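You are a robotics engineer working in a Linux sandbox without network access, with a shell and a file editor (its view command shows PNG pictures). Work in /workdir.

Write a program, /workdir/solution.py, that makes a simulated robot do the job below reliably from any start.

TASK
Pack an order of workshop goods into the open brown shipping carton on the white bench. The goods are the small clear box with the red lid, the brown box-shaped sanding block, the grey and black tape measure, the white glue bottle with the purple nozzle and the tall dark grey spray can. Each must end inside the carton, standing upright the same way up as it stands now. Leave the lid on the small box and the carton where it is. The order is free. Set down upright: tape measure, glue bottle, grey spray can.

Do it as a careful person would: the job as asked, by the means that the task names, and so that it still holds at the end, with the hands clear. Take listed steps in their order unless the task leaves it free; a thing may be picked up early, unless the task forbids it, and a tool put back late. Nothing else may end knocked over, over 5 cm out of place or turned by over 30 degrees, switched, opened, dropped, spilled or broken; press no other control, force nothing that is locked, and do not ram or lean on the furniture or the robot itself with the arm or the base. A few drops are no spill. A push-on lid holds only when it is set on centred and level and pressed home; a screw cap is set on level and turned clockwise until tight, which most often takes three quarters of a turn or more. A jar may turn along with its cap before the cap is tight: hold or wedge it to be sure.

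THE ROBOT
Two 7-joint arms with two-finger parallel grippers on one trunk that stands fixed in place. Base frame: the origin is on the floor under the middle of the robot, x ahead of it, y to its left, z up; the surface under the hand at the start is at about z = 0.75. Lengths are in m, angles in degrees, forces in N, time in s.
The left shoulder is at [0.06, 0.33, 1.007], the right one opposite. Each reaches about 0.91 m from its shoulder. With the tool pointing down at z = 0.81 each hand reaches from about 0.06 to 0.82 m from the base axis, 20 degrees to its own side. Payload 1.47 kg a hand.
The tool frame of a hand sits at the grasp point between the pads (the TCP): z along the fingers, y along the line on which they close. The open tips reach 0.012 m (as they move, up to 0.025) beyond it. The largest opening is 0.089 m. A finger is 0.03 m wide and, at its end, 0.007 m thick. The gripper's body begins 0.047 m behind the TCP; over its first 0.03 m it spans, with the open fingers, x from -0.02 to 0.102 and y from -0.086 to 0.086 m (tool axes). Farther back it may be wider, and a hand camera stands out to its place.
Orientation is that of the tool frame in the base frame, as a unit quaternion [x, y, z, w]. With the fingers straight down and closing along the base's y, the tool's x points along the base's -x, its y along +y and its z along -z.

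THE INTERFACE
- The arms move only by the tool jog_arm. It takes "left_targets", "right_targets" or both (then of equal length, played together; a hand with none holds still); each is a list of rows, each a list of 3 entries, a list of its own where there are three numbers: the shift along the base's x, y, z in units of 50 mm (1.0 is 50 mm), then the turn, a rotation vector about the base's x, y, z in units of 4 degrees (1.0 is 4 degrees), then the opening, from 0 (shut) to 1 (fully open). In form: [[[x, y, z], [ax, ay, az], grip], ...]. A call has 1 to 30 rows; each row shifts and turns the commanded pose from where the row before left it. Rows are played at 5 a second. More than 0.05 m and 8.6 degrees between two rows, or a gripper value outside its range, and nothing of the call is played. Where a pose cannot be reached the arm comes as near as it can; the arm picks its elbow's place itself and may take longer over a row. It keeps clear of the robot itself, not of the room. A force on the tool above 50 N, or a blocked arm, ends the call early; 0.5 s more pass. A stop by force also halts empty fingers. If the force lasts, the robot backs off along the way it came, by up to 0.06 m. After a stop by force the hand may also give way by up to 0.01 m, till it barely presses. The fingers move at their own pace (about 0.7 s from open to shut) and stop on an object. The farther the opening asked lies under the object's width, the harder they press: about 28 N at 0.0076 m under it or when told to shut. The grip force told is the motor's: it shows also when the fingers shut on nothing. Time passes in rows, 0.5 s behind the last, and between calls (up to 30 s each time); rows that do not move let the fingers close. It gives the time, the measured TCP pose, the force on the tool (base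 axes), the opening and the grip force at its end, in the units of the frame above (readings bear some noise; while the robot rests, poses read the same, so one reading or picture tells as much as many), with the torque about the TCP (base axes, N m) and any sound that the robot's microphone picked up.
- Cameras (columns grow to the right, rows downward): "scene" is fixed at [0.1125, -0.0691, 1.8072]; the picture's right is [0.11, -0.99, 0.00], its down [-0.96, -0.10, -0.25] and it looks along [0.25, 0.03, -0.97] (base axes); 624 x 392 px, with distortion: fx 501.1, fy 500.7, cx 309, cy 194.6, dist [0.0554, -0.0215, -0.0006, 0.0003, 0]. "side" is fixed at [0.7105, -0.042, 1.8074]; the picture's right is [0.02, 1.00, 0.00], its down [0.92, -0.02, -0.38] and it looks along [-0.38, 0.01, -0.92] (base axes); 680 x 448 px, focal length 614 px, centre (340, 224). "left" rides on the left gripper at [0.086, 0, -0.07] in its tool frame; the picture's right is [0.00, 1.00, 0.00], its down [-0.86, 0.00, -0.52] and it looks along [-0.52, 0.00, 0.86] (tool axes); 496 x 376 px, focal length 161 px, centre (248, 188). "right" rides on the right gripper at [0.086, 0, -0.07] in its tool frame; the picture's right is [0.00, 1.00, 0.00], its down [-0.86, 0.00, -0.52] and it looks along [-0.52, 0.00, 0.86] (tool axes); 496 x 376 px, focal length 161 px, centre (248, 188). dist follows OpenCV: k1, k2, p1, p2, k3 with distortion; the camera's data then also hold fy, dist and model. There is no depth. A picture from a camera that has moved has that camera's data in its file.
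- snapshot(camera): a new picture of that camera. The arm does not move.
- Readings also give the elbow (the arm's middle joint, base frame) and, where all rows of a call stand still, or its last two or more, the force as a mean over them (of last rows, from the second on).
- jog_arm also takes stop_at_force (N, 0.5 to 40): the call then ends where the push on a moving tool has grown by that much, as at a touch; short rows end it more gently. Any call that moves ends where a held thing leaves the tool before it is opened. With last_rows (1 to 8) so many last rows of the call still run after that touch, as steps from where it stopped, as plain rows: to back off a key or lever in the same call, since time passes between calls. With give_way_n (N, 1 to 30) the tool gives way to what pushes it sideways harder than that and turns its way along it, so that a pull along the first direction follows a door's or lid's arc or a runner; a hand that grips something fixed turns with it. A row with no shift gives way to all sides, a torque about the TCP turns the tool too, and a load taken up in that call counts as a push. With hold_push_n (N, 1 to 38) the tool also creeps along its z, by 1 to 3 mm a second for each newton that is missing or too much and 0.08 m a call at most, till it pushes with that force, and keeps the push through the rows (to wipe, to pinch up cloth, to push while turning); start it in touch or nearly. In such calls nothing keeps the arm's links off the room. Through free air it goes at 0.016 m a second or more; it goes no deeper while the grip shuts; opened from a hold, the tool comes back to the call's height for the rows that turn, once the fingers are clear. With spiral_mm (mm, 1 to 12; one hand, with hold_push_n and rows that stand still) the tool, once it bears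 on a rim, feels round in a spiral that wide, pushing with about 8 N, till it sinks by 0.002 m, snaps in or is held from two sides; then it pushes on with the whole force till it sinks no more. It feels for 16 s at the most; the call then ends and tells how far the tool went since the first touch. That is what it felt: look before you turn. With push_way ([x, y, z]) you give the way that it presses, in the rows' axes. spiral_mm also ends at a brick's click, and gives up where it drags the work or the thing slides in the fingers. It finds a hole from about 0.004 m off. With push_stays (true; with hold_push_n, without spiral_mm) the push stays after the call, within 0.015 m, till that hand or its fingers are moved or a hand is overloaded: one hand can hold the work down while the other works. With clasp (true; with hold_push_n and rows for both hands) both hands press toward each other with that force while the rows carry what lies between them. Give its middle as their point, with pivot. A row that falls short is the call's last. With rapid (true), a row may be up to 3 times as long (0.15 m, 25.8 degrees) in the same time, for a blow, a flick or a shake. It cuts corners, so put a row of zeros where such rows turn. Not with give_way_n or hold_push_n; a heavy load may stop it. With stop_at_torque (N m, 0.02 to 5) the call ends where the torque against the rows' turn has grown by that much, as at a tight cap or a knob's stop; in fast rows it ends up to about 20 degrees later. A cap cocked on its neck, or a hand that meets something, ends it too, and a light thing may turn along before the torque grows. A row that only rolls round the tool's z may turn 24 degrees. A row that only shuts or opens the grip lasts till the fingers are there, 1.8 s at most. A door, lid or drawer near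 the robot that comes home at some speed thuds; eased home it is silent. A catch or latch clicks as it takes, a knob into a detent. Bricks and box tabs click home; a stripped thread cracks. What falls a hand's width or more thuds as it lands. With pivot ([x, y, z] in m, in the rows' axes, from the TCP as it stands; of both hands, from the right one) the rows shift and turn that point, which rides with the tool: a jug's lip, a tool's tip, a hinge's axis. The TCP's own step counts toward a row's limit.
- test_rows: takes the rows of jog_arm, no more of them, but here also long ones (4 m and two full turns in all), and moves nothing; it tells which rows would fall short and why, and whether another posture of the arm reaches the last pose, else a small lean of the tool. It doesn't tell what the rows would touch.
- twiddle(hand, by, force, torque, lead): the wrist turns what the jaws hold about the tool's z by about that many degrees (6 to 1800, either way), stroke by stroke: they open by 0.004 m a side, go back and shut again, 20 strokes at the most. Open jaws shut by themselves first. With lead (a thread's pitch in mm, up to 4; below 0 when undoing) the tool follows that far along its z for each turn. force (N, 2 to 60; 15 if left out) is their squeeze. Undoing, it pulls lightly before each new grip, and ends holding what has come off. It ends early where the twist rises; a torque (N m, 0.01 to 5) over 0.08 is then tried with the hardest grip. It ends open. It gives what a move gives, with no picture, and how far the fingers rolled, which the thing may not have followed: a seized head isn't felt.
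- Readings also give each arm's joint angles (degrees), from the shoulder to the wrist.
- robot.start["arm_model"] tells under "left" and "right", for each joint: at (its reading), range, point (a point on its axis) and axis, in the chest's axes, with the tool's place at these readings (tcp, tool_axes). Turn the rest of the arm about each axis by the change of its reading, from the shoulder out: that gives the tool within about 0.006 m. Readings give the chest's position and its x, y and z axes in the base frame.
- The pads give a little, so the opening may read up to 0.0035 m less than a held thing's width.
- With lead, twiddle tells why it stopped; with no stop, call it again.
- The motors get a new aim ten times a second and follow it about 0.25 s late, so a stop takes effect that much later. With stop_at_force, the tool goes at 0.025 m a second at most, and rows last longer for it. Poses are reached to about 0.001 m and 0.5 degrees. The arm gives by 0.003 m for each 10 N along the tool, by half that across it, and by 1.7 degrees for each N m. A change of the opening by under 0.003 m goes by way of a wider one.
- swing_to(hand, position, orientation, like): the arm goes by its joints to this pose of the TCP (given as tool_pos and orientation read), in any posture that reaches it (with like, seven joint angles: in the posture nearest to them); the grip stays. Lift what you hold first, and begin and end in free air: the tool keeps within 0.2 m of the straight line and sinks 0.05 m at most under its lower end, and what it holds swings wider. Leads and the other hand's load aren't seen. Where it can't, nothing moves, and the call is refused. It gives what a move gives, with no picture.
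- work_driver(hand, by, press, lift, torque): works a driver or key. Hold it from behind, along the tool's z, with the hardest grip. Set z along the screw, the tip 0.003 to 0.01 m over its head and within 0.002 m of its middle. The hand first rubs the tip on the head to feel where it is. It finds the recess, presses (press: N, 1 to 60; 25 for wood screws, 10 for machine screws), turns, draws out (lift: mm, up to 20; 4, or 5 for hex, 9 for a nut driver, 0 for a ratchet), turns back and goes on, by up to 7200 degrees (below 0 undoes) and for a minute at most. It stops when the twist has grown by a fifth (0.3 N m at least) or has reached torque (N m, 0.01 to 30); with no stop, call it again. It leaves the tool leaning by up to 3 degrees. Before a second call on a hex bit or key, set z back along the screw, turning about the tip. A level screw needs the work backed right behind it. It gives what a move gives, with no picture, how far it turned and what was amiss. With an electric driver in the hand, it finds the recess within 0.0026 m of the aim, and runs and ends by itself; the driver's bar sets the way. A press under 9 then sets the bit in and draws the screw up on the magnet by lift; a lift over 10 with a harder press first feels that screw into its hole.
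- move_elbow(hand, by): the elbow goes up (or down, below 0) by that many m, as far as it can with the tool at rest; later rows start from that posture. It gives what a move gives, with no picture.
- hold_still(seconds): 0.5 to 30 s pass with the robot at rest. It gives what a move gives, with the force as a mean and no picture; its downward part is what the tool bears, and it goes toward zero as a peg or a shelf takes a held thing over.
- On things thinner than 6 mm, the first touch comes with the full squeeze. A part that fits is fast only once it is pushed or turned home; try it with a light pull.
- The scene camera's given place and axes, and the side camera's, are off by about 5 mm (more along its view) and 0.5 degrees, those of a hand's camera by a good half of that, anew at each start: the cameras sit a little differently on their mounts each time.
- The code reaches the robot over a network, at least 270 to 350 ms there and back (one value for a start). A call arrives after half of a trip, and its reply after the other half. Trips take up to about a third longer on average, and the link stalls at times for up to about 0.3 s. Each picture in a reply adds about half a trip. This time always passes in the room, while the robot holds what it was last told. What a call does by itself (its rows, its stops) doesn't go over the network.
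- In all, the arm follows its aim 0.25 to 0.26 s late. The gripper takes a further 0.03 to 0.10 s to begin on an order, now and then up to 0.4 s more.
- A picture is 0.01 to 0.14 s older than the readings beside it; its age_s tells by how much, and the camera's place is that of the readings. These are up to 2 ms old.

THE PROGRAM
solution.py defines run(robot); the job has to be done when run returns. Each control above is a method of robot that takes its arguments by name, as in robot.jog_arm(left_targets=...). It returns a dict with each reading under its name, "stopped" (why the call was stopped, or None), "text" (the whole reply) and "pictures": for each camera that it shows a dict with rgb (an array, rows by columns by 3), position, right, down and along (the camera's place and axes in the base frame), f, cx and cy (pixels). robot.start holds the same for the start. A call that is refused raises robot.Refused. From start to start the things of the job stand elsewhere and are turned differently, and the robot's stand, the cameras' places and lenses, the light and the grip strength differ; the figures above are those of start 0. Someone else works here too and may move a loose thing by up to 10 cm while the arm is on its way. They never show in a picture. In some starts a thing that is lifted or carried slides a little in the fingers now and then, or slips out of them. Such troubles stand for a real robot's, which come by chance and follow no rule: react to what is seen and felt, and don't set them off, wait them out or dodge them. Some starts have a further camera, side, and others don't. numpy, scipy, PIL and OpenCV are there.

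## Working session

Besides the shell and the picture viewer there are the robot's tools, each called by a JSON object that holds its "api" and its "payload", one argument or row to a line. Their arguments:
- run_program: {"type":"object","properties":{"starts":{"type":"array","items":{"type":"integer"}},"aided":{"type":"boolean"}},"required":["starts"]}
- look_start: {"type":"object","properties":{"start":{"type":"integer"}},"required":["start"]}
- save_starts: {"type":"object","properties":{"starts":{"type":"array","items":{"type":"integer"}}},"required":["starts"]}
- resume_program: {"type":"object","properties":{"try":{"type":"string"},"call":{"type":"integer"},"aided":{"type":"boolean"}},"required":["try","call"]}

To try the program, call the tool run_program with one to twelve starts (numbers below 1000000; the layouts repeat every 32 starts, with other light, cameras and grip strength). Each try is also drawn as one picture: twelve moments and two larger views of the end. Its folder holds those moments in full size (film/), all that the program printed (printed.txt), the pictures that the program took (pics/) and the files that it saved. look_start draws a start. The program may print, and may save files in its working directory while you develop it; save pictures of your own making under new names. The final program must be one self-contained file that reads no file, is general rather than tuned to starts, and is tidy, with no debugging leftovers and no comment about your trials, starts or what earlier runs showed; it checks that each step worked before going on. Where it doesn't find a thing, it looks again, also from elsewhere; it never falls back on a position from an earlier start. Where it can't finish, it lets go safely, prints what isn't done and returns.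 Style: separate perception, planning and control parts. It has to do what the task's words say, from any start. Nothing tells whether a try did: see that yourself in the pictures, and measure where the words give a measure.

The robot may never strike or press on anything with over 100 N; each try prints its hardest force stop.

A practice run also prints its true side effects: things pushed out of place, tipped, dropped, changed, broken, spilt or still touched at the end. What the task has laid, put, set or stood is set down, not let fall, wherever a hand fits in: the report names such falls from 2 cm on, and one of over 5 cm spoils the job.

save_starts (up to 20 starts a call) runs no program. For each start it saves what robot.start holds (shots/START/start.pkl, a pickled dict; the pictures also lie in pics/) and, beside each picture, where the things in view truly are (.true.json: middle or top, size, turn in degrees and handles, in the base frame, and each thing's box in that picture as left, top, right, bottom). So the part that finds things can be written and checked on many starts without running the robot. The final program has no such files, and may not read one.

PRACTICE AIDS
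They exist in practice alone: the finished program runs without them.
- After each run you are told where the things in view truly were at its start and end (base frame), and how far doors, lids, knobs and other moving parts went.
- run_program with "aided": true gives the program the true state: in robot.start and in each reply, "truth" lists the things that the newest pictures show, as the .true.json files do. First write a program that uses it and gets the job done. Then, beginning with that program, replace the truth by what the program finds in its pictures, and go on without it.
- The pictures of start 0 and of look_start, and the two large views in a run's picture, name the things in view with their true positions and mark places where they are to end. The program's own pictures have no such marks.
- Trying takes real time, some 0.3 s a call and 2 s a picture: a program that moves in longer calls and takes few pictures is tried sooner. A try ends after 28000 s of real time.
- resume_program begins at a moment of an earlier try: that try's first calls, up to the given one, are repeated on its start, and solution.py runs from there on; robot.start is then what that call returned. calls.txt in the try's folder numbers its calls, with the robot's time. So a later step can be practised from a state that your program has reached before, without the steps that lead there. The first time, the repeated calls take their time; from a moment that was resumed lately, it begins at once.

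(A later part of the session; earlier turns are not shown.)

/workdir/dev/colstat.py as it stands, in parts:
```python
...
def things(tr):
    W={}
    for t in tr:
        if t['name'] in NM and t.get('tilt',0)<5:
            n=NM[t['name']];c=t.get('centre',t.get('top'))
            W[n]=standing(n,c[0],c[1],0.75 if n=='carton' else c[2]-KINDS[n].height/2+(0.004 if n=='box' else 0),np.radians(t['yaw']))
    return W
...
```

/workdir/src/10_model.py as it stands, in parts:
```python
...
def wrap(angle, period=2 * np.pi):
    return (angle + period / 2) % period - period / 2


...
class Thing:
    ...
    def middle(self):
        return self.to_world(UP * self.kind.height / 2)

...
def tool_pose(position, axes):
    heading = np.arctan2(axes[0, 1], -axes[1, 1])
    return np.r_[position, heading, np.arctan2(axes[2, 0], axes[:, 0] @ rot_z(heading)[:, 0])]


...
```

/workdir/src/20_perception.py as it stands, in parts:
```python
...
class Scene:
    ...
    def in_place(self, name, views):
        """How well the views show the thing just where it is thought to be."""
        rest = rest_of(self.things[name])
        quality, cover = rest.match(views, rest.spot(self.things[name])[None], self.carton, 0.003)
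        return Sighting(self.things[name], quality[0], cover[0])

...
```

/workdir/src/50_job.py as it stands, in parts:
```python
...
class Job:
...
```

```bash
cd /workdir && cat src/40_control.py src/50_job.py; cat dev/tplan.py dev/data.py dev/tperc.py dev/grid.py
```

```text
# ======================================================================================
# Control
# ======================================================================================

FAST, CAREFUL, FEELING, CREEP = 0.044, 0.028, 0.009, 0.0016  # the length of a row
MAX_TURN = np.radians(7.5)
TOUCH_FORCE = 3.0


class Body:
    """Moves the two hands along tool poses and keeps the newest readings."""

    def __init__(self, robot):
        self.robot, self.reading = robot, robot.start
        self.opening = {hand: MAX_OPENING for hand in HANDS}

    def frame(self, hand):
        axes = Rotation.from_quat(self.reading[f"{hand}_orientation"]).as_matrix()
        return np.array(self.reading[f"{hand}_tool_pos"]), axes

    def pose(self, hand):
        return tool_pose(*self.frame(hand))

    def width(self, hand):
        return self.reading[f"{hand}_width"]

    def holds(self, hand):
        return self.opening[hand] == 0 and self.width(hand) > 0.006

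    def is_at(self, hand, pose, tolerance=0.008):
        error = self.pose(hand) - pose
        return np.linalg.norm(error[:3]) < tolerance and np.abs(wrap(error[3:])).max() < 8 * tolerance

    def picture(self, hand):
        return self.robot.snapshot(camera=hand)["pictures"][hand]

    def play(self, hand, steps, **options):
        """Plays steps (shift, turn) and returns why the robot stopped early, or None."""
        grip = float(np.clip(self.opening[hand] / MAX_OPENING, 0, 1))
        rows = [[(shift / 0.05).tolist(), (np.degrees(turn) / 4).tolist(), grip] for shift, turn in steps]
        for first in range(0, len(rows), 30):
            self.reading = self.robot.jog_arm(**{f"{hand}_targets": rows[first:first + 30]}, **options)
            if self.reading["stopped"]:
                break
        return self.reading["stopped"]

    def follow(self, hand, poses, pace=FAST, **options):
        """Moves through the poses, with a gentle start and end."""
        path = np.vstack([self.pose(hand), poses])
        path[:, 3] = np.unwrap(path[:, 3])
        change = np.diff(path, axis=0)
        turn_pace = MAX_TURN * max(pace / FAST, 0.5)
        effort = np.maximum(np.linalg.norm(change[:, :3], axis=1) / pace, np.hypot(*change[:, 3:].T) / turn_pace)
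        effort = np.r_[0, np.cumsum(effort + 1e-6)]
        shares = np.r_[0.3, 0.7, np.ones(max(int(np.ceil(effort[-1])) - 2, 0)), 0.7, 0.3]
        marks = np.cumsum(shares) / shares.sum() * effort[-1]
        samples = np.stack([np.interp(marks, effort, column) for column in path.T], -1)
        position, axes = self.frame(hand)
        shifts = np.diff(np.vstack([position, samples[:, :3]]), axis=0)
        frames = Rotation.from_matrix(np.concatenate([axes[None], tool_axes(samples)]))
        return self.play(hand, zip(shifts, (frames[1:] * frames[:-1].inv()).as_rotvec()), **options)

    def feel(self, hand, poses, pace=FEELING):
        """Moves slowly through the poses and tells whether something stopped the hand."""
        return self.follow(hand, poses, pace, stop_at_force=TOUCH_FORCE) is not None

    def set_opening(self, hand, opening):
        self.opening[hand] = opening
        return self.play(hand, [(np.zeros(3), np.zeros(3))] * 2)

    def swing(self, hand, pose, joints):
        """Takes the arm by its joints to a pose and posture; tells whether it could."""
        try:
            self.reading = self.robot.swing_to(
                hand=hand, position=pose[:3].tolist(), like=np.degrees(joints).tolist(),
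                orientation=Rotation.from_matrix(tool_axes(pose)).as_quat().tolist())
        except self.robot.Refused:
            return False
        return not self.reading["stopped"]


# ======================================================================================
# The job
# ======================================================================================

SIDE = {"left": 1, "right": -1}
PARK = {hand: np.array([0.3, 0.6 * side, BENCH_Z + 0.4, 0.0, 0.0]) for hand, side in SIDE.items()}
# Places (x, y on the hand's own side) above which each hand looks, in the first and in further surveys.
SURVEYS = ([(0.42, 0.3), (0.6, 0.05)], [(0.36, 0.08), (0.62, 0.3), (0.45, 0.5)], [(0.34, 0.3), (0.48, 0.15), (0.7, 0.1)])
MAX_TRANSFERS = 40


class Setback(Exception):
    """A step did not work out. If a thing may have gone anywhere, lost names it."""

    def __init__(self, message, lost=None):
        super().__init__(message)
        self.lost = lost


class Job:
    def __init__(self, robot):
        self.body, self.scene = Body(robot), Scene()
        self.planner = Planner({hand: ArmModel(robot.start, hand) for hand in HANDS})
        self.cameras = {}
        self.working = None  # the hand that is not parked

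    # ---- moving about and looking ----

    def unfold(self):
        """Raises both hands and parks them with the arms in the posture that the planner assumes."""
        for hand in HANDS:
            pose = self.body.pose(hand)
            pose[2] = max(pose[2], PARK[hand][2])
            self.body.follow(hand, [pose])
            self.straighten(hand)

    def straighten(self, hand):
        for raised in (0.0, 0.06, 0.12):
            pose = PARK[hand] + [0, 0, raised, 0, 0]
            if self.body.swing(hand, pose, self.planner.arms[hand].solve(pose)[0]):
                return

    def rise(self, hand, held=None):
        pose = self.body.pose(hand)
        if shortfall(pose, held) > 0.01:
            self.body.follow(hand, self.planner.columns(hand, pose[None], held)[0, 1:], CAREFUL)

    def travel(self, hand, goal, held=None):
        """Goes to a pose at travel height, after the other hand has made room; tells whether it got there."""
        if self.working not in (None, hand):
            self.park()
        self.working = hand
        self.rise(hand, held)
        poses = self.planner.route(hand, self.body.pose(hand), goal, held)[0]
        stopped = self.body.follow(hand, poses, FAST if held is None else CAREFUL)
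        if held is None and not stopped and not self.body.is_at(hand, goal, 0.02):
            self.straighten(hand)
            self.body.follow(hand, self.planner.route(hand, self.body.pose(hand), goal)[0])
        return self.body.is_at(hand, goal, 0.02)

    def park(self):
        if self.working:
            self.travel(self.working, PARK[self.working])
            self.working = None

    def view(self, hand, picture, held=None):
        view = View(picture, self.cameras[hand], self.body.width(hand), held)
        self.scene.remember(view)
        return view

    def look(self, hand, held=None):
        return self.view(hand, self.body.picture(hand), held)

    def look_over(self, hand, places):
        """Views from above these places; the first ones that a hand takes also calibrate its camera."""
        self.body.opening[hand] = MAX_OPENING
        pictures = []
        for place in places:
            self.travel(hand, self.planner.lookout(hand, place))
            pictures.append(self.body.picture(hand))
        if hand not in self.cameras:
            self.cameras[hand] = HandCamera(pictures)
        return [self.view(hand, picture) for picture in pictures]

    def look_into_carton(self):
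        carton = self.scene.carton
        places = carton.to_world([[0.075, 0.03, 0], [-0.075, -0.03, 0]])[:, :2]
        views = self.look_over(self.planner.packer(carton), places)
        if not self.scene.track_carton(views, 0.035):
            self.scene.find_carton(views)
        return views

    def survey(self):
        """Looks over the bench, from ever other places, until the carton and all goods are known."""
        views = []
        for places in SURVEYS:
            if all(name in self.scene.things for name in KINDS):
                return
            for hand in HANDS:
                views += self.look_over(hand, [(x, SIDE[hand] * y) for x, y in places])
            if "carton" in self.scene.things or self.scene.find_carton(views):
                inside = self.look_into_carton()
                for name in GOODS:
                    if name not in self.scene.things:
                        self.scene.find(name, views[-2 * len(places):] + inside)

    def search_after(self, hand, name):
        """Finds a thing that has got away, and checks on the others that it may have struck."""
        last = self.scene.things.pop(name).middle[:2]
        places = np.clip([last + [0.04, 0.1], last + [0.04, -0.1]], (0.36, -0.5), (0.7, 0.5))
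        self.scene.review(self.look_over(hand, places) + self.look_into_carton())
        self.survey()

    # ---- picking up ----

    def aim(self, pick, views):
        """The pick, corrected by the newest views of the thing."""
        scene, name = self.scene, pick.thing.name
        sighting = scene.nearby(name, views[-1:], RESTS[name])
        if not sighting.convincing:
            scene.ruled_out[name] += [pick.thing.middle[:2]] * (len(views) == 1)
            raise Setback(f"the {pick.thing.kind.label} is not where it was seen", lost=name)
        scene.things[name] = sighting.thing
        shift = shift_between(sighting.thing, pick.thing)
        if shift > (0.03 if len(views) == 1 else 0.015):
            raise Setback(f"the {pick.thing.kind.label} is at another place now")
        if len(views) > 1 and shift < 0.006:
            scene.things[name] = scene.refit(name, views).thing
        scene.watch([other for other in GOODS if other != name and other in scene.things], views[-1])
        corrected = self.planner.pick(pick.hand, scene.things[name], pick.grip, others(scene.things, name))
        if corrected is None or corrected.room < min(pick.room - 0.004, ENOUGH):
            raise Setback(f"this grip on the {pick.thing.kind.label} lacks room")
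        return corrected

    def reach_down(self, pick, poses):
        if self.body.feel(pick.hand, poses) or not self.body.is_at(pick.hand, poses[-1]):
            self.planner.mishaps.append(pick.empty[0])
            raise Setback(f"the hand was stopped on its way to the {pick.thing.kind.label}")

    def close_on(self, pick):
        """Goes down to the thing, looking on the way and once more at the end, and grips it."""
        body, hand, name, label = self.body, pick.hand, pick.thing.name, pick.thing.kind.label
        body.opening[hand] = pick.grip.opening
        if not self.travel(hand, pick.empty[-1]):
            self.planner.mishaps.append(pick.empty[0])
            raise Setback(f"the hand did not get above the {label}")
        views = [self.look(hand)]
        pick = self.aim(pick, views)
        try:
            self.reach_down(pick, pick.empty[:1:-1])
            pick = self.aim(pick, views + [self.look(hand)])
            self.reach_down(pick, pick.empty[2::-1])
            if self.scene.has_moved(name, self.look(hand)):
                raise Setback(f"the {label} is no longer between the fingers")
            body.set_opening(hand, 0)
            if abs(body.width(hand) - pick.grip.width) > 0.006:
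                self.planner.mishaps.append(pick.empty[0])
                body.set_opening(hand, pick.grip.opening)
                raise Setback(f"the fingers did not close squarely on the {label}")
        except Setback:
            self.back_up(hand, pick.empty)
            raise
        return pick

    def back_up(self, hand, column):
        """Goes up the rest of a column from where the hand is."""
        pose = self.body.pose(hand)
        above = column[column[:, 2] > pose[2] + 0.03]
        if len(above):
            self.body.follow(hand, np.vstack([pose + [0, 0, 0.02, 0, 0], above]), CAREFUL)

    def check_hold(self, hand, held, column=None):
        """Notices if the thing has slipped out, and then takes the empty hand up."""
        if not self.body.holds(hand):
            self.scene.things[held.name] = carried(held, self.body.pose(hand))
            if column is not None:
                self.back_up(hand, column)
            raise Setback(f"the {held.kind.label} slipped out of the fingers", lost=held.name)

    # ---- setting down ----

    def lower(self, put, held):
        """Lowers the held thing until it stands; tells whether it does so at the expected height."""
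        body, hand, rest = self.body, put.hand, put.loaded[0]
        stopped = body.feel(hand, np.vstack([put.loaded[:1:-1], rest + [0, 0, 0.022, 0, 0]]))
        self.check_hold(hand, held, put.loaded)
        if not stopped:
            stopped = body.feel(hand, [rest - [0, 0, 0.012, 0, 0]], CREEP)
            self.check_hold(hand, held, put.loaded)
        error = body.pose(hand) - rest
        return stopped and error[2] < 0.027 and np.hypot(*error[:2]) < 0.015

    def check_place(self, put, held, waiting):
        """Looks at the place from above, and chooses another if things have moved there."""
        scene, name = self.scene, put.thing.name
        view = self.look(put.hand, held)
        scene.track_carton([view], tolerance=0.012)
        scene.watch([other for other in GOODS if other != name and other in scene.things], view)
        balls = self.planner.swept(put.hand, put.loaded[None], held, release_opening(put.grip))[0]
        if room_for(balls, others(scene.things, name))[0] > LEAST:
            return put
        return self.other_place(put, waiting)

    def other_place(self, put, waiting):
        scene, name = self.scene, put.thing.name
        if lies_in(scene.carton, put.thing.origin):
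            return self.planner.carton_place(scene.things, name, [put.grip], waiting)[0]
        return self.planner.bench_place(scene.things, put, scene.bare_places())

    def set_down(self, pick, put, waiting):
        """Stands the held thing on its place or, failing that, back where it was; returns the way taken."""
        hand, held = pick.hand, in_hand(pick.thing.name, pick.grip)
        for _ in range(4):
            if put is None:
                break
            arrived = self.travel(hand, put.loaded[-1], held)
            self.check_hold(hand, held)
            if arrived:
                checked = self.check_place(put, held, waiting)
                if checked is not put:
                    put = checked
                    continue
                if self.lower(put, held):
                    return put
                self.back_up(hand, put.loaded)
                self.check_hold(hand, held)
            self.planner.mishaps.append(put.loaded[0])
            put = self.other_place(put, waiting)
        self.travel(hand, pick.loaded[-1], held)
        self.check_hold(hand, held)
        self.lower(pick, held)
        self.planner.mishaps.append(pick.loaded[0])
        return pick

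    def transfer(self, pick, put, waiting):
        body, scene, hand, name = self.body, self.scene, pick.hand, pick.thing.name
        pick, held = self.close_on(pick), in_hand(name, pick.grip)
        scene.ruled_out[name] = []
        body.follow(hand, pick.loaded[1:], CAREFUL)
        self.check_hold(hand, held, pick.loaded)
        put = self.set_down(pick, put, waiting)
        body.set_opening(hand, release_opening(pick.grip))
        self.back_up(hand, put.empty)
        scene.things[name] = put.thing
        sighting = scene.refit(name, [self.look(hand)])
        if not sighting.convincing or shift_between(sighting.thing, put.thing) > 0.025:
            raise Setback(f"the {put.thing.kind.label} is not seen standing where it was put", lost=name)
        scene.note(sighting.thing)

    # ---- the whole ----

    def waiting(self):
        return [name for name in GOODS if name in self.scene.things and not self.scene.packed(name)]

    def pack(self):
        scene, fresh_look = self.scene, True
        for _ in range(MAX_TRANSFERS):
            waiting = self.waiting()
            transfer = waiting and self.planner.next_transfer(scene.things, waiting, scene.bare_places())
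            if not transfer:
                if fresh_look:
                    return
                self.inspect(waiting)
                fresh_look = True
                continue
            pick, put = transfer
            fresh_look = False
            try:
                self.transfer(pick, put, [name for name in waiting if name != pick.thing.name])
            except Setback as setback:
                print(f"Looking again: {setback}.")
                if setback.lost:
                    self.search_after(pick.hand, setback.lost)

    def inspect(self, waiting):
        """Checks all that is in the carton, and finds anew what is not."""
        self.scene.review(self.look_into_carton())
        for name in waiting:
            self.scene.things.pop(name, None)
        self.survey()

    def run(self):
        self.unfold()
        self.survey()
        if "carton" in self.scene.things:
            self.pack()
        self.park()
        undone = [KINDS[name].label for name in GOODS if not self.scene.packed(name)]
        print(f"Not standing in the carton: {', '.join(undone)}." if undone else "All goods stand in the carton.")


def run(robot):
    Job(robot).run()
import pickle,json,glob,time,sys
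for f in ('10_model','20_perception','30_plan'): exec(open(f'/workdir/src/{f}.py').read())
NM={'peg box':'box','sanding block':'block','tape measure':'tape','glue bottle':'glue','grey primer can':'can','carton':'carton','lid':'box'}
def truth(s):
    W={}
    for f in glob.glob(f'/workdir/shots/{s}/pics/*.true.json'):
        for t in json.load(open(f))['things']:
            if t['name'] in NM:
                c=t.get('centre',t.get('top'));W[NM[t['name']]]=standing(NM[t['name']],c[0],c[1],0.75,np.radians(t['yaw']))
    return W
PL=grid((0.35,-0.32,.75),(0.55,0.36,.75),0.04)
def sim(P,W,limit=9):
    out=[]
    for i in range(limit):
        wait=[n for n in GOODS if not(W[n].upright and lies_in(W['carton'],W[n].origin))]
        if not wait: return out
        t=P.next_transfer(W,wait,PL)
        if not t: return out+['STUCK']
        pk,put=t;n=pk.thing.name
        r=room_for(P.swept(put.hand,put.loaded[None],in_hand(n,put.grip),release_opening(put.grip))[0],others(W,n))[0]
        ok=P.route(pk.hand,pk.loaded[-1],put.loaded[-1],in_hand(n,pk.grip))[1]
        out.append('%s%s%s(%.0f,%.0f,%d°)%s'%(n,'' if pk.hand=='right' else '/L','' if lies_in(W['carton'],put.thing.origin) else '>bench',pk.room*1000,r*1000,round(np.degrees(pk.grip.lean)),'' if ok else '!route'));W[n]=put.thing
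    return out+['LOOP']
def planner(s): st=pickle.load(open(f'/workdir/shots/{s}/start.pkl','rb'));return Planner({h:ArmModel(st,h) for h in HANDS})
if __name__=='__main__':
  for s in sys.argv[1:]:
    t0=time.time();print(s,*sim(planner(s),truth(s)),'%.0fs'%(time.time()-t0),flush=True)
import pickle,glob,numpy as np,cv2,sys
def loadrun(d): return pickle.load(open(d+'/log.pkl','rb'))
def sheet(ims,cols,out,sc=1.0,labels=None):
    ims=[cv2.resize(np.ascontiguousarray(i[:,:,::-1]),None,fx=sc,fy=sc,interpolation=cv2.INTER_AREA if sc<=1 else cv2.INTER_CUBIC) for i in ims]
    H=max(i.shape[0] for i in ims);W=max(i.shape[1] for i in ims)
    ims=[cv2.copyMakeBorder(i,0,H-i.shape[0],0,W-i.shape[1],0) for i in ims]
    for i,l in zip(ims,labels or []): cv2.putText(i,l,(4,13),0,0.45,(0,255,255),1)
    while len(ims)%cols: ims.append(ims[0]*0)
    cv2.imwrite(out,np.vstack([np.hstack(ims[i:i+cols]) for i in range(0,len(ims),cols)]))
import time,sys
for f in('src/10_model','src/20_perception','dev/data'): exec(open(f'/workdir/{f}.py').read())
np.set_printoptions(precision=1,suppress=True,linewidth=200)
NM={'peg box':'box','sanding block':'block','tape measure':'tape','glue bottle':'glue','grey primer can':'can','carton':'carton'}
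def tru(tr): return {NM[t['name']]:t for t in tr if t['name'] in NM}
def mkcams(L):
    C={}
    for h in HANDS:
        P=[e['pic'] for e in L if e['cam']==h and e['tag']=='survey']
        if P:
            C[h]=HandCamera(P)
            if len(P)==1: C[h].offset=HandCamera.measure_offset(P+[e['pic'] for e in L if e['cam']==h and e['tag']=='hover box'])
    return C
def mkview(e,C): return View(e['pic'],C[e['cam']],e['reading'][e['cam']+'_width'])
def err(s,t):
    c=np.array(t.get('centre',t.get('top')));th=s.thing
    e=(th.middle-c)[:2]*1000;a=0 if th.name=='can' else np.degrees(wrap(th.yaw-np.radians(t['yaw']),np.pi))
    return np.r_[e,a]
def fmt(s,t): e=err(s,t);return '%s%s(%.0f,%.0f,%.0f° q%.2f)'%(s.thing.name,'' if s.thing.upright else '/lying',*e,s.quality)
def draw(v,e,things):
    im=e['pic']['rgb'].copy();im[v.clear<.5]//=2
    for t in things:
        P=[t.to_world(c) for _,c in t.kind.parts] or [t.to_world(ring(.1645,.1245,0,.22))]
        for p in P: cv2.polylines(im,[cv2.convexHull((v.project(p)[0]*8).round().astype(np.int32))],True,(0,255,0),1,cv2.LINE_AA,3)
    return im
if __name__=='__main__':
  ims=[]
  for d in sorted(sum((glob.glob('runs/'+a) for a in sys.argv[1:]),[])):
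    D=loadrun(d);L=D['log'];T=tru(D['start']['truth']);E=[e for e in L if e['tag']=='survey']
    for e in E: T.update(tru(e['truth']))
    t0=time.time();C=mkcams(L);V=[mkview(e,C) for e in E];t1=time.time()
    c=search_carton(V);t2=time.time();out=[fmt(c,T['carton'])];found=[c.thing]
    for n in GOODS:
        ss=[search(r,V,c.thing) for r in RESTS[n]];s=max(ss,key=lambda s:s.quality);found.append(s.thing)
        out.append(fmt(s,T[n])+(' alt%.2f'%min(x.quality for x in ss) if len(ss)>1 else ''))
    print(d[5:],*out,'t %.1f %.1f %.1f'%(t1-t0,t2-t1,time.time()-t2),flush=True)
    ims+=[draw(v,e,found)[:335] for v,e in zip(V,E)]
  sheet(ims[:8],4,'tmp/g.png',0.8)
import sys,cv2,numpy as np
out,cols,sc=sys.argv[1],int(sys.argv[2]),float(sys.argv[3])
ims=[cv2.resize(cv2.imread(f),None,fx=sc,fy=sc,interpolation=cv2.INTER_CUBIC if sc>1 else cv2.INTER_AREA) for f in sys.argv[4:]]
H=max(i.shape[0] for i in ims);W=max(i.shape[1] for i in ims)
ims=[cv2.copyMakeBorder(i,0,H-i.shape[0],0,W-i.shape[1],0) for i in ims]
for i,f in zip(ims,sys.argv[4:]): cv2.putText(i,f.split('/')[-1][:-4],(5,15),0,0.5,(0,255,255),1)
while len(ims)%cols: ims.append(ims[0]*0)
cv2.imwrite(out,np.vstack([np.hstack(ims[i:i+cols]) for i in range(0,len(ims),cols)]))
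```

```bash
cd /workdir && df -h . | tail -1; ls runs; ls runs/012_start9 runs/012_start9/pics | head -30; cat runs/012_start9/pics/$(ls runs/012_start9/pics | grep json | tail -1) | head -c 1500; echo; cat dev/job1.py | head -40; cat dev/e8.py
```

```text
/dev/vda        252G  2.0G   80G   3% /
003_start0
004_start27
005_start28
006_start28
007_start28
008_start31
009_start31
010_start0
011_start0
012_start1
012_start11
012_start16
012_start17
012_start22
012_start28
012_start5
012_start9
013_start0
013_start1
013_start16
013_start22
runs/012_start9:
calls.txt
film
film.png
log.pkl
log.txt
pics
printed.txt
solution.py

runs/012_start9/pics:
000_left.json
000_left.png
000_right.json
000_right.png
000_scene.json
000_scene.png
000_side.json
000_side.png
006_scene.json
006_scene.png
007_side.json
007_side.png
009_left.json
009_left.png
013_right.json
013_right.png
016_right.json
016_right.png
018_right.json
{"position": [-0.0004, 0.0517, 2.1359], "right": [-0.2381, -0.9712, 0.0], "down": [-0.9253, 0.2269, -0.304], "along": [0.2953, -0.0724, -0.9527], "f": 615.4, "cx": 340.0, "cy": 224.0, "age_s": 0.029}

import pickle,time,builtins
LOG=open('log.txt','w')
def print(*a): builtins.print(*a,file=LOG,flush=True)
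np.set_printoptions(precision=3,suppress=True,linewidth=200)
NM={'peg box':'box','sanding block':'block','tape measure':'tape','glue bottle':'glue','grey primer can':'can','carton':'carton'}
PARK={'left':np.array([0.3,0.6,1.15,0.,0]),'right':np.array([0.3,-0.6,1.15,0.,0])}
SURVEY={'left':np.array([0.4,0.22,1.15,0.,0.35]),'right':np.array([0.4,-0.22,1.15,0.,0.35])}
def classes(gs):
    d={}
    for g in gs: d.setdefault((round(g.lean,3),tuple(np.round(rot_z(-g.heading)@np.array(g.point),4)+0)),g)
    return list(d.values())
class J:
    def __init__(s,robot):
        s.r=robot;s.b=Body(robot);s.arms={h:ArmModel(robot.start,h) for h in HANDS};s.p=Planner(s.arms);s.W={};s.T={};s.log=[]
        s.cams=[c for c in('scene','side') if c in robot.start['pictures']]
        s.take(robot.start)
    def take(s,r):
        for t in r['truth']:
            if t['name'] in NM:
                n=NM[t['name']];c=t.get('centre',t.get('top'));s.T[n]=t
                s.W[n]=standing(n,c[0],c[1],0.75 if n=='carton' else c[2]-KINDS[n].height/2+(0.004 if n=='box' else 0),np.radians(t['yaw']))
    def snap(s,c,tag):
        r=s.r.snapshot(camera=c);s.take(r)
        s.log.append(dict(cam=c,tag=tag,pic=r['pictures'][c],truth=r['truth'],reading={k:v for k,v in s.b.reading.items() if k not in('pictures','truth','text')}))
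    def say(s,h,*a):
        r=s.b.reading;print('%.0f'%r['time'],*a,s.b.pose(h),'w',r[h+'_width'],'gf',r[h+'_gripper_force'],'F',r[h+'_force'],(r['stopped'] or '')[:90],[k for k in r if 'reach' in k] or '')
    def tr(s,n): t=s.T[n];return (t['centre'],t['yaw'],t['tilt'])
    def go(s,h,goal,pace=FAST):
        return s.b.follow(h,s.p.route(h,s.b.pose(h),goal)[1:],pace)
    def run(s):
        b=s.b
        for h in HANDS:
            p=b.pose(h);p[2]=max(p[2],1.15);b.follow(h,[p])
            print(b.swing(h,PARK[h],s.arms[h].solve(PARK[h])[0]),np.degrees(b.joints(h)),np.degrees(s.arms[h].solve(PARK[h])[0]))
        for c in s.cams: s.snap(c,'park')
        for h in HANDS:
            s.go(h,SURVEY[h]);s.snap(h,'survey')
            if h=='left': s.go(h,PARK[h])
        tries=0;todo=list(GOODS);done=[];h='right'
def run(robot):
    j=J(robot);b=j.b;h='right'
    for k in HANDS:
        p=b.pose(k);p[2]=max(p[2],1.15);b.follow(k,[p]);b.swing(k,PARK[k],j.arms[k].solve(PARK[k])[0])
    j.snap('scene','');j.snap('side','');c=j.W['carton'];key=round(c.origin[1],2)
    phi,ds={-0.2:(180,[.022,.03,.04,.05,.06,.07,.08]),-0.1:(135,[.04,.05,.06,.07,.08,.09]),-0.05:(90,[.042,.05,.06,.07,.08,.09,.1]),-0.15:(45,[.04,.05,.06,.07,.08,.09,.1,.11]),-0.21:(180,[.03,.04,.05,.06,.07,.08])}[key]
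    n=c.axes[:,1]*np.sign(c.axes[0,1]);wall=-n if phi>=90 else n
    heading=np.arctan2(wall[1],wall[0])-np.radians(phi);b.opening[h]=0.05;z=1.02
    for i,d in enumerate(ds):
        p=np.r_[c.origin+wall*(0.1205-d),heading,0];p[2]=z
        if i==0: q=p.copy();q[2]=1.1;j.go(h,q)
        b.follow(h,[p]);q=p.copy();q[2]=0.79
        st=b.follow(h,[q],0.004,stop_at_force=2.0);cur=b.pose(h)
        builtins.print(phi,d,'stop' if st else 'free','behind TCP %.3f'%(0.97-cur[2]),b.reading[h+'_force'])
        z=cur[2]+0.012;p[2]=z;b.follow(h,[p])
        if not st: break
    p[2]=1.05;b.follow(h,[p])
```

```bash
cd /workdir && cat > dev/wrap.py <<'EOF'

# ---------------- development wrapper ----------------
import pickle,time,builtins,traceback,sys as _sys
_LOG=open('log.txt','w');np.set_printoptions(precision=3,suppress=True,linewidth=200)
_NM={'peg box':'box','sanding block':'block','tape measure':'tape','glue bottle':'glue','grey primer can':'can','carton':'carton'}
_T={};_L=[];_J=[]
def _stack(n=3):
    f=_sys._getframe(2);o=[]
    while f and len(o)<n:
        if f.f_code.co_name not in('picture','look','play','follow','feel','<lambda>','w','<listcomp>','jog_arm','snapshot'): o.append(f.f_code.co_name)
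        f=f.f_back
    return '<'.join(o)
def _say(*a): builtins.print('%.0f'%_J[0].body.reading['time'] if _J else '',*a,file=_LOG,flush=True)
def print(*a): _say('PRINT',*a);builtins.print('%.0f'%_J[0].body.reading['time'],*a)
def _th(t):
    s='%s(%.3f,%.3f,%.0f%s)'%(t.name,*t.middle[:2],np.degrees(t.yaw),'' if t.upright else ',lying')
    if t.name in _T:
        u=_T[t.name];c=np.array(u.get('centre',u.get('top')));e=(t.middle-c)[:2]*1000
        s+='[e %.0f,%.0f,%.0f%s]'%(*e,0 if t.name=='can' else np.degrees(wrap(t.yaw-np.radians(u['yaw']),np.pi)),' tilt%.0f'%u['tilt'] if u.get('tilt',0)>3 else '')
    return s
class _Proxy:
    def __init__(s,r): s.r=r;s.start=r.start;s.Refused=r.Refused;s.take(r.start)
    def take(s,o):
        for t in o.get('truth') or []:
            if t['name'] in _NM: _T[_NM[t['name']]]=t
    def __getattr__(s,k):
        f=getattr(s.r,k)
        def g(**kw):
            o=f(**kw);s.take(o)
            if k=='snapshot':
                c=kw['camera'];p=dict(o['pictures'][c]);p['rgb']=cv2.imencode('.png',p['rgb'])[1]
                _L.append(dict(cam=c,tag=_stack(),pic=p,truth=o.get('truth'),reading={a:b for a,b in _J[0].body.reading.items() if a not in('pictures','truth','text')},things={n:(t.origin,t.axes) for n,t in _J[0].scene.things.items()},held=None))
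                _say('  pic',len(_L)-1,c,_stack())
            else:
                h=kw.get('hand') or('left' if 'left_targets' in kw else 'right')
                p=tool_pose(np.array(o[h+'_tool_pos']),Rotation.from_quat(o[h+'_orientation']).as_matrix())
                _say('   ',k[:3],h[0],_stack(2),p[:3],np.degrees(p[3:]).round(),'w',o[h+'_width'],'F',o[h+'_force'],(o['stopped'] or '')[:70],*[str(o[a])[:80] for a in o if 'reach' in a or 'sound' in a])
            return o
        return g
def _patch(cls,name,show):
    f=getattr(cls,name)
    def w(self,*a,**k):
        t0=time.process_time();o=f(self,*a,**k);m=show(self,a,o)
        if m: _say(' ',name,m,'cpu %.1f'%(time.process_time()-t0))
        return o
    setattr(cls,name,w)
def _si(s): return _th(s.thing)+' q%.2f c%.1f'%(s.quality,s.cover)
def _mv(m): return '%s %s room %.0f lean %.0f pose %s'%(m.hand,_th(m.thing),m.room*1000,np.degrees(m.grip.lean),m.loaded[0])
def _held(s,a,o):
    if len(a)>2 and a[2] is not None: _L[-1]['held']=(a[2].name,a[2].origin,a[2].axes)
_patch(Job,'view',_held)
_patch(Scene,'nearby',lambda s,a,o:_si(o))
_patch(Scene,'refit',lambda s,a,o:_si(o))
_patch(Scene,'has_moved',lambda s,a,o:str(o)+' '+_si(s.in_place(a[0],[a[1]])))
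_patch(Scene,'find',lambda s,a,o:_si(s.in_place(a[0],a[1])) if a[0] in s.things else a[0]+' not found')
_patch(Scene,'find_carton',lambda s,a,o:_th(s.carton) if o else 'none')
_patch(Scene,'track_carton',lambda s,a,o:str(o)+' '+_th(s.carton))
_patch(Planner,'next_transfer',lambda s,a,o:' -> '.join(_mv(m) for m in o) if o else 'none')
def run(robot):
    job=Job(_Proxy(robot));_J.append(job)
    try: job.run()
    except Exception: print(traceback.format_exc()[-900:])
    finally:
        _say('END',*[_th(t) for t in job.scene.things.values()])
        pickle.dump(dict(log=_L,start={k:v for k,v in robot.start.items() if k!='pictures'}),open('log2.pkl','wb'))
EOF
cat > build.sh <<'EOF'
#!/bin/bash
cd /workdir; cat src/10_model.py src/20_perception.py src/30_plan.py src/40_control.py src/50_job.py > solution.py
[ "$1" = dev ] && cat dev/wrap.py >> solution.py
python3 -m py_compile solution.py && echo built $1
EOF
chmod +x build.sh; ./build.sh dev
```

```text
built dev
```

{"api": "run_program", "payload": {
  "starts": [0,9,17,5,11,28],
  "aided": true
}}

```text
start 0: the program ran to its end; ended at 366 s after 118 calls; force stops 0; side effects: none; picture: runs/014_start0/film.png
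truly, at the start (base frame, m): peg box middle [0.35, -0.34, 0.78], turned -90.0 degrees; carton top [0.594, -0.203, 0.756], turned 92.0 degrees; sanding block middle [0.353, -0.14, 0.765], turned 138.0 degrees; tape measure middle [0.484, 0.075, 0.783], turned -174.0 degrees; glue bottle middle [0.409, 0.128, 0.837], turned -90.0 degrees; grey primer can middle [0.371, 0.274, 0.857], turned 56.0 degrees; lid middle [0.35, -0.34, 0.809], turned -90.0 degrees; open cardboard box middle [0.597, -0.201, 0.86], turned 92.0 degrees; measuring jug middle [0.685, 0.24, 0.822], turned -30.0 degrees; latex dish middle [0.7, 0.065, 0.775], turned -90.0 degrees; tiny coir wisp middle [0.266, -0.448, 0.754]
truly, at the end (base frame, m): peg box middle [0.559, -0.145, 0.786], turned -57.0 degrees; carton top [0.594, -0.203, 0.756], turned 92.0 degrees; sanding block middle [0.637, -0.281, 0.771], turned 137.0 degrees; tape measure middle [0.538, -0.294, 0.789], turned -132.0 degrees; glue bottle middle [0.66, -0.122, 0.843], turned 157.0 degrees; grey primer can middle [0.67, -0.205, 0.863], turned -31.0 degrees; narrow coir offcut middle [0.305, -0.682, 0.753], its own corners [[0.263, -0.677, 0.753], [0.275, -0.709, 0.753], [0.343, -0.685, 0.753], [0.339, -0.658, 0.753]], 100% lying open; pointed coir offcut middle [0.267, -0.682, 0.751], its own corners [[0.189, -0.684, 0.751], [0.189, -0.69, 0.751], [0.347, -0.683, 0.751], [0.342, -0.654, 0.751]], 100% lying open; pale coir ply middle [0.415, -0.529, 0.752], its own corners [[0.246, -0.465, 0.752], [0.249, -0.564, 0.752], [0.582, -0.626, 0.752], [0.587, -0.443, 0.752]], 100% lying open; tiny coir wisp middle [0.266, -0.448, 0.754]; long coir sheet middle [0.425, -0.529, 0.751], its own corners [[0.226, -0.464, 0.751], [0.228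, -0.564, 0.751], [0.622, -0.626, 0.751], [0.629, -0.446, 0.751]], 100% lying open; coir fluff middle [0.237, -0.783, 0.758]; shaggy coir mat middle [0.367, -0.768, 0.751], its own corners [[0.171, -0.732, 0.748], [0.178, -0.805, 0.749], [0.558, -0.811, 0.752], [0.563, -0.726, 0.752]], 100% lying open
366 All goods stand in the carton.

start 9: the program ran to its end; ended at 1005 s after 311 calls; force stops 0; side effects: none; picture: runs/014_start9/film.png
truly, at the start (base frame, m): peg box middle [0.35, -0.29, 0.78], turned -90.0 degrees; carton top [0.645, -0.142, 0.756], turned -180.0 degrees; sanding block middle [0.343, -0.121, 0.765], turned -140.0 degrees; tape measure middle [0.322, 0.046, 0.783], turned -166.0 degrees; glue bottle middle [0.433, 0.223, 0.837], turned 97.0 degrees; grey primer can middle [0.422, 0.324, 0.857], turned 147.0 degrees; lid middle [0.35, -0.29, 0.809], turned -90.0 degrees; open cardboard box middle [0.643, -0.139, 0.86], turned -180.0 degrees; tiny coir wisp middle [0.266, -0.398, 0.754]; pale coir ply middle [0.415, -0.479, 0.752], its own corners [[0.246, -0.415, 0.752], [0.249, -0.514, 0.752], [0.582, -0.576, 0.752], [0.587, -0.393, 0.752]], 100% lying open; long coir sheet middle [0.425, -0.479, 0.751], its own corners [[0.226, -0.414, 0.751], [0.228, -0.514, 0.751], [0.622, -0.576, 0.751], [0.629, -0.396, 0.751]], 100% lying open; measuring jug middle [0.685, 0.29, 0.822], turned -30.0 degrees
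truly, at the end (base frame, m): carton top [0.645, -0.142, 0.756], turned -180.0 degrees; sanding block middle [0.721, -0.184, 0.771], turned -44.0 degrees; tape measure middle [0.56, -0.195, 0.789], turned 46.0 degrees; glue bottle middle [0.628, -0.217, 0.843], turned 41.0 degrees; grey primer can middle [0.724, -0.077, 0.863], turned 133.0 degrees; narrow coir offcut middle [0.305, -0.632, 0.753], its own corners [[0.263, -0.627, 0.753], [0.275, -0.659, 0.753], [0.343, -0.635, 0.753], [0.339, -0.608, 0.753]], 100% lying open; pointed coir offcut middle [0.267, -0.632, 0.751], its own corners [[0.189, -0.634, 0.751], [0.189, -0.64, 0.751], [0.347, -0.633, 0.751], [0.342, -0.604, 0.751]], 100% lying open; coir fluff middle [0.237, -0.733, 0.758]; shaggy coir mat middle [0.367, -0.718, 0.751], its own corners [[0.171, -0.682, 0.748], [0.178, -0.755, 0.749], [0.558, -0.761, 0.752], [0.563, -0.676, 0.752]], 100% lying open; pale coir ply middle [0.415, -0.479, 0.752], its own corners [[0.246, -0.415, 0.752], [0.249, -0.514, 0.752], [0.582, -0.576, 0.752], [0.587, -0.393, 0.752]], 100% lying open; long coir sheet middle [0.425, -0.479, 0.751], its own corners [[0.226, -0.414, 0.751], [0.228, -0.514, 0.751], [0.622, -0.576, 0.751], [0.629, -0.396, 0.751]], 100% lying open; tiny coir wisp middle [0.266, -0.398, 0.754]
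146 Looking again: the small box with the red lid is no longer between the fingers.
170 Looking again: the small box with the red lid is no longer between the fingers.
194 Looking again: the small box with the red lid is no longer between the fingers.
218 Looking again: the small box with the red lid is no longer between the fingers.
242 Looking again: the small box with the red lid is no longer between the fingers.
266 Looking again: the small box with the red lid is no longer between the fingers.
289 Looking again: the small box with the red lid is no longer between the fingers.
313 Looking again: the small box with the red lid is no longer between the fingers.
337 Looking again: the small box with the red lid is no longer between the fingers.
361 Looking again: the small box with the red lid is no longer between the fingers.
386 Looking again: the small box with the red lid is no longer between the fingers.
410 Looking again: the small box with the red lid is no longer between the fingers.
434 Looking again: the small box with the red lid is no longer between the fingers.
458 Looking again: the small box with the red lid is no longer between the fingers.
482 Looking again: the small box with the red lid is no longer between the fingers.
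506 Looking again: the small box with the red lid is no longer between the fingers.
530 Looking again: the small box with the red lid is no longer between the fingers.
554 Looking again: the small box with the red lid is no longer between the fingers.
579 Looking again: the small box with the red lid is no longer between the fingers.
603 Looking again: the small box with the red lid is no longer between the fingers.
627 Looking again: the small box with the red lid is no longer between the fingers.
652 Looking again: the small box with the red lid is no longer between the fingers.
678 Looking again: the small box with the red lid is no longer between the fingers.
702 Looking again: the small box with the red lid is no longer between the fingers.
726 Looking again: the small box with the red lid is no longer between the fingers.
942 Looking again: this grip on the spray can lacks room.
1004 All goods stand in the carton.

start 17: the program ran to its end; ended at 420 s after 130 calls; force stops 0; side effects: none; picture: runs/014_start17/film.png
truly, at the start (base frame, m): peg box middle [0.35, -0.34, 0.78], turned -90.0 degrees; carton top [0.719, -0.228, 0.756], turned 158.0 degrees; sanding block middle [0.409, -0.181, 0.765], turned 106.0 degrees; tape measure middle [0.373, -0.069, 0.783], turned 145.0 degrees; glue bottle middle [0.466, 0.357, 0.837], turned -58.0 degrees; grey primer can middle [0.455, 0.113, 0.857], turned 40.0 degrees; lid middle [0.35, -0.34, 0.809], turned -90.0 degrees; open cardboard box middle [0.718, -0.225, 0.86], turned 158.0 degrees; tiny coir wisp middle [0.266, -0.448, 0.754]; measuring jug middle [0.685, 0.24, 0.822], turned -30.0 degrees; latex dish middle [0.7, 0.065, 0.775], turned -90.0 degrees
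truly, at the end (base frame, m): peg box middle [0.785, -0.213, 0.786], turned 172.0 degrees; carton top [0.719, -0.228, 0.756], turned 158.0 degrees; sanding block middle [0.625, -0.214, 0.771], turned 158.0 degrees; tape measure middle [0.643, -0.131, 0.789], turned 113.0 degrees; glue bottle middle [0.793, -0.307, 0.843], turned -170.0 degrees; grey primer can middle [0.71, -0.296, 0.863], turned 2.0 degrees; narrow coir offcut middle [0.305, -0.682, 0.753], its own corners [[0.263, -0.677, 0.753], [0.275, -0.709, 0.753], [0.343, -0.685, 0.753], [0.339, -0.658, 0.753]], 100% lying open; pointed coir offcut middle [0.267, -0.682, 0.751], its own corners [[0.189, -0.684, 0.751], [0.189, -0.69, 0.751], [0.347, -0.683, 0.751], [0.342, -0.654, 0.751]], 100% lying open; tiny coir wisp middle [0.266, -0.448, 0.754]; pale coir ply middle [0.415, -0.529, 0.752], its own corners [[0.246, -0.465, 0.752], [0.249, -0.564, 0.752], [0.582, -0.626, 0.752], [0.587, -0.443, 0.752]], 100% lying open; long coir sheet middle [0.425, -0.529, 0.751], its own corners [[0.226, -0.464, 0.751], [0.228, -0.564, 0.751], [0.622, -0.626, 0.751], [0.629, -0.446, 0.751]], 100% lying open; coir fluff middle [0.237, -0.783, 0.758]; shaggy coir mat middle [0.367, -0.768, 0.751], its own corners [[0.171, -0.732, 0.748], [0.178, -0.805, 0.749], [0.558, -0.811, 0.752], [0.563, -0.726, 0.752]], 100% lying open
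182 Looking again: the tape measure slipped out of the fingers.
279 Looking again: the glue bottle slipped out of the fingers.
420 All goods stand in the carton.

start 5: the program ran to its end; ended at 355 s after 106 calls; force stops 0; side effects: none; picture: runs/014_start5/film.png
truly, at the start (base frame, m): peg box middle [0.35, -0.34, 0.78], turned -90.0 degrees; carton top [0.67, -0.217, 0.756], turned -24.0 degrees; sanding block middle [0.343, -0.119, 0.765], turned -170.0 degrees; tape measure middle [0.35, -0.005, 0.783], turned 109.0 degrees; glue bottle middle [0.495, 0.133, 0.837], turned -114.0 degrees; grey primer can middle [0.41, 0.226, 0.857], turned -135.0 degrees; lid middle [0.35, -0.34, 0.809], turned -90.0 degrees; open cardboard box middle [0.671, -0.221, 0.86], turned -24.0 degrees; measuring jug middle [0.685, 0.24, 0.822], turned -30.0 degrees; tiny coir wisp middle [0.266, -0.448, 0.754]; pale coir ply middle [0.415, -0.529, 0.752], its own corners [[0.246, -0.465, 0.752], [0.249, -0.564, 0.752], [0.582, -0.626, 0.752], [0.587, -0.443, 0.752]], 100% lying open; long coir sheet middle [0.425, -0.529, 0.751], its own corners [[0.226, -0.464, 0.751], [0.228, -0.564, 0.751], [0.622, -0.626, 0.751], [0.629, -0.446, 0.751]], 100% lying open; latex dish middle [0.7, 0.065, 0.775], turned -90.0 degrees
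truly, at the end (base frame, m): peg box middle [0.607, -0.226, 0.786], turned -9.0 degrees; carton top [0.67, -0.217, 0.756], turned -24.0 degrees; sanding block middle [0.762, -0.232, 0.771], turned 172.0 degrees; tape measure middle [0.74, -0.313, 0.789], turned -68.0 degrees; glue bottle middle [0.622, -0.121, 0.843], turned -102.0 degrees; grey primer can middle [0.7, -0.145, 0.863], turned -174.0 degrees; narrow coir offcut middle [0.305, -0.682, 0.753], its own corners [[0.263, -0.677, 0.753], [0.275, -0.709, 0.753], [0.343, -0.685, 0.753], [0.339, -0.658, 0.753]], 100% lying open; pointed coir offcut middle [0.267, -0.682, 0.751], its own corners [[0.189, -0.684, 0.751], [0.189, -0.69, 0.751], [0.347, -0.683, 0.751], [0.342, -0.654, 0.751]], 100% lying open; pale coir ply middle [0.415, -0.529, 0.752], its own corners [[0.246, -0.465, 0.752], [0.249, -0.564, 0.752], [0.582, -0.626, 0.752], [0.587, -0.443, 0.752]], 100% lying open; tiny coir wisp middle [0.266, -0.448, 0.754]; long coir sheet middle [0.425, -0.529, 0.751], its own corners [[0.226, -0.464, 0.751], [0.228, -0.564, 0.751], [0.622, -0.626, 0.751], [0.629, -0.446, 0.751]], 100% lying open; coir fluff middle [0.237, -0.783, 0.758]; shaggy coir mat middle [0.367, -0.768, 0.751], its own corners [[0.171, -0.732, 0.748], [0.178, -0.805, 0.749], [0.558, -0.811, 0.752], [0.563, -0.726, 0.752]], 100% lying open
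124 Looking again: the hand was stopped on its way to the sanding block.
132 Looking again: the sanding block is at another place now.
355 All goods stand in the carton.

start 11: the program ran to its end; ended at 4468 s after 1212 calls; force stops 0; side effects: none; picture: runs/014_start11/film.png
truly, at the start (base frame, m): peg box middle [0.35, -0.39, 0.78], turned -90.0 degrees; carton top [0.694, -0.227, 0.756], turned -4.0 degrees; sanding block middle [0.33, -0.204, 0.765], turned 179.0 degrees; tape measure middle [0.349, -0.11, 0.783], turned 167.0 degrees; glue bottle middle [0.551, 0.039, 0.837], turned 48.0 degrees; grey primer can middle [0.426, 0.044, 0.857], turned -86.0 degrees; lid middle [0.35, -0.39, 0.809], turned -90.0 degrees; measuring jug middle [0.685, 0.19, 0.822], turned -30.0 degrees; latex dish middle [0.7, 0.015, 0.775], turned -90.0 degrees; open cardboard box middle [0.696, -0.23, 0.86], turned -4.0 degrees; tiny coir wisp middle [0.266, -0.498, 0.754]
truly, at the end (base frame, m): peg box middle [0.377, -0.441, 0.78], turned -102.0 degrees; carton top [0.694, -0.227, 0.756], turned -4.0 degrees; sanding block middle [0.622, -0.202, 0.771], turned -35.0 degrees; tape measure middle [0.761, -0.285, 0.789], turned -50.0 degrees; glue bottle middle [0.763, -0.176, 0.843], turned -22.0 degrees; grey primer can middle [0.611, -0.3, 0.863], turned -1.0 degrees; lid middle [0.377, -0.441, 0.809], turned -102.0 degrees; tiny coir wisp middle [0.266, -0.498, 0.754]; narrow coir offcut middle [0.305, -0.732, 0.753], its own corners [[0.263, -0.727, 0.753], [0.275, -0.759, 0.753], [0.343, -0.735, 0.753], [0.339, -0.708, 0.753]], 100% lying open; pale coir ply middle [0.417, -0.601, 0.752], its own corners [[0.243, -0.556, 0.752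], [0.256, -0.654, 0.752], [0.594, -0.68, 0.752], [0.579, -0.496, 0.752]], 100% lying open; pointed coir offcut middle [0.267, -0.732, 0.751], its own corners [[0.189, -0.734, 0.751], [0.189, -0.74, 0.751], [0.347, -0.733, 0.751], [0.342, -0.704, 0.751]], 100% lying open; long coir sheet middle [0.427, -0.6, 0.751], its own corners [[0.223, -0.557, 0.751], [0.235, -0.656, 0.751], [0.633, -0.675, 0.751], [0.621, -0.495, 0.751]], 100% lying open
4468 Not standing in the carton: small box with the red lid.

start 28: the program ran to its end; ended at 362 s after 102 calls; force stops 0; side effects: none; picture: runs/014_start28/film.png
truly, at the start (base frame, m): peg box middle [0.35, -0.34, 0.78], turned -90.0 degrees; carton top [0.741, -0.213, 0.756], turned -87.0 degrees; sanding block middle [0.484, -0.197, 0.765], turned 85.0 degrees; tape measure middle [0.352, -0.071, 0.783], turned -4.0 degrees; glue bottle middle [0.385, 0.192, 0.837], turned 100.0 degrees; grey primer can middle [0.516, 0.042, 0.857], turned -69.0 degrees; open cardboard box middle [0.738, -0.215, 0.86], turned -87.0 degrees; lid middle [0.35, -0.34, 0.809], turned -90.0 degrees; long coir sheet middle [0.425, -0.529, 0.751], its own corners [[0.226, -0.464, 0.751], [0.228, -0.564, 0.751], [0.622, -0.626, 0.751], [0.629, -0.446, 0.751]], 100% lying open; pale coir ply middle [0.415, -0.529, 0.752], its own corners [[0.246, -0.465, 0.752], [0.249, -0.564, 0.752], [0.582, -0.626, 0.752], [0.587, -0.443, 0.752]], 100% lying open; tiny coir wisp middle [0.266, -0.448, 0.754]
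truly, at the end (base frame, m): peg box middle [0.778, -0.158, 0.786], turned 78.0 degrees; carton top [0.741, -0.213, 0.756], turned -87.0 degrees; sanding block middle [0.706, -0.292, 0.771], turned -117.0 degrees; tape measure middle [0.687, -0.13, 0.789], turned 124.0 degrees; glue bottle middle [0.815, -0.291, 0.843], turned -62.0 degrees; grey primer can middle [0.669, -0.217, 0.863], turned -170.0 degrees; narrow coir offcut middle [0.305, -0.682, 0.753], its own corners [[0.263, -0.677, 0.753], [0.275, -0.709, 0.753], [0.343, -0.685, 0.753], [0.339, -0.658, 0.753]], 100% lying open; pointed coir offcut middle [0.267, -0.682, 0.751], its own corners [[0.189, -0.684, 0.751], [0.189, -0.69, 0.751], [0.347, -0.683, 0.751], [0.342, -0.654, 0.751]], 100% lying open; pale coir ply middle [0.415, -0.529, 0.752], its own corners [[0.246, -0.465, 0.752], [0.249, -0.564, 0.752], [0.582, -0.626, 0.752], [0.587, -0.443, 0.752]], 100% lying open; tiny coir wisp middle [0.266, -0.448, 0.754]; long coir sheet middle [0.425, -0.529, 0.751], its own corners [[0.226, -0.464, 0.751], [0.228, -0.564, 0.751], [0.622, -0.626, 0.751], [0.629, -0.446, 0.751]], 100% lying open; coir fluff middle [0.237, -0.783, 0.758]; shaggy coir mat middle [0.367, -0.768, 0.751], its own corners [[0.171, -0.732, 0.748], [0.179, -0.805, 0.749], [0.558, -0.811, 0.752], [0.563, -0.726, 0.752]], 100% lying open
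361 All goods stand in the carton.
```

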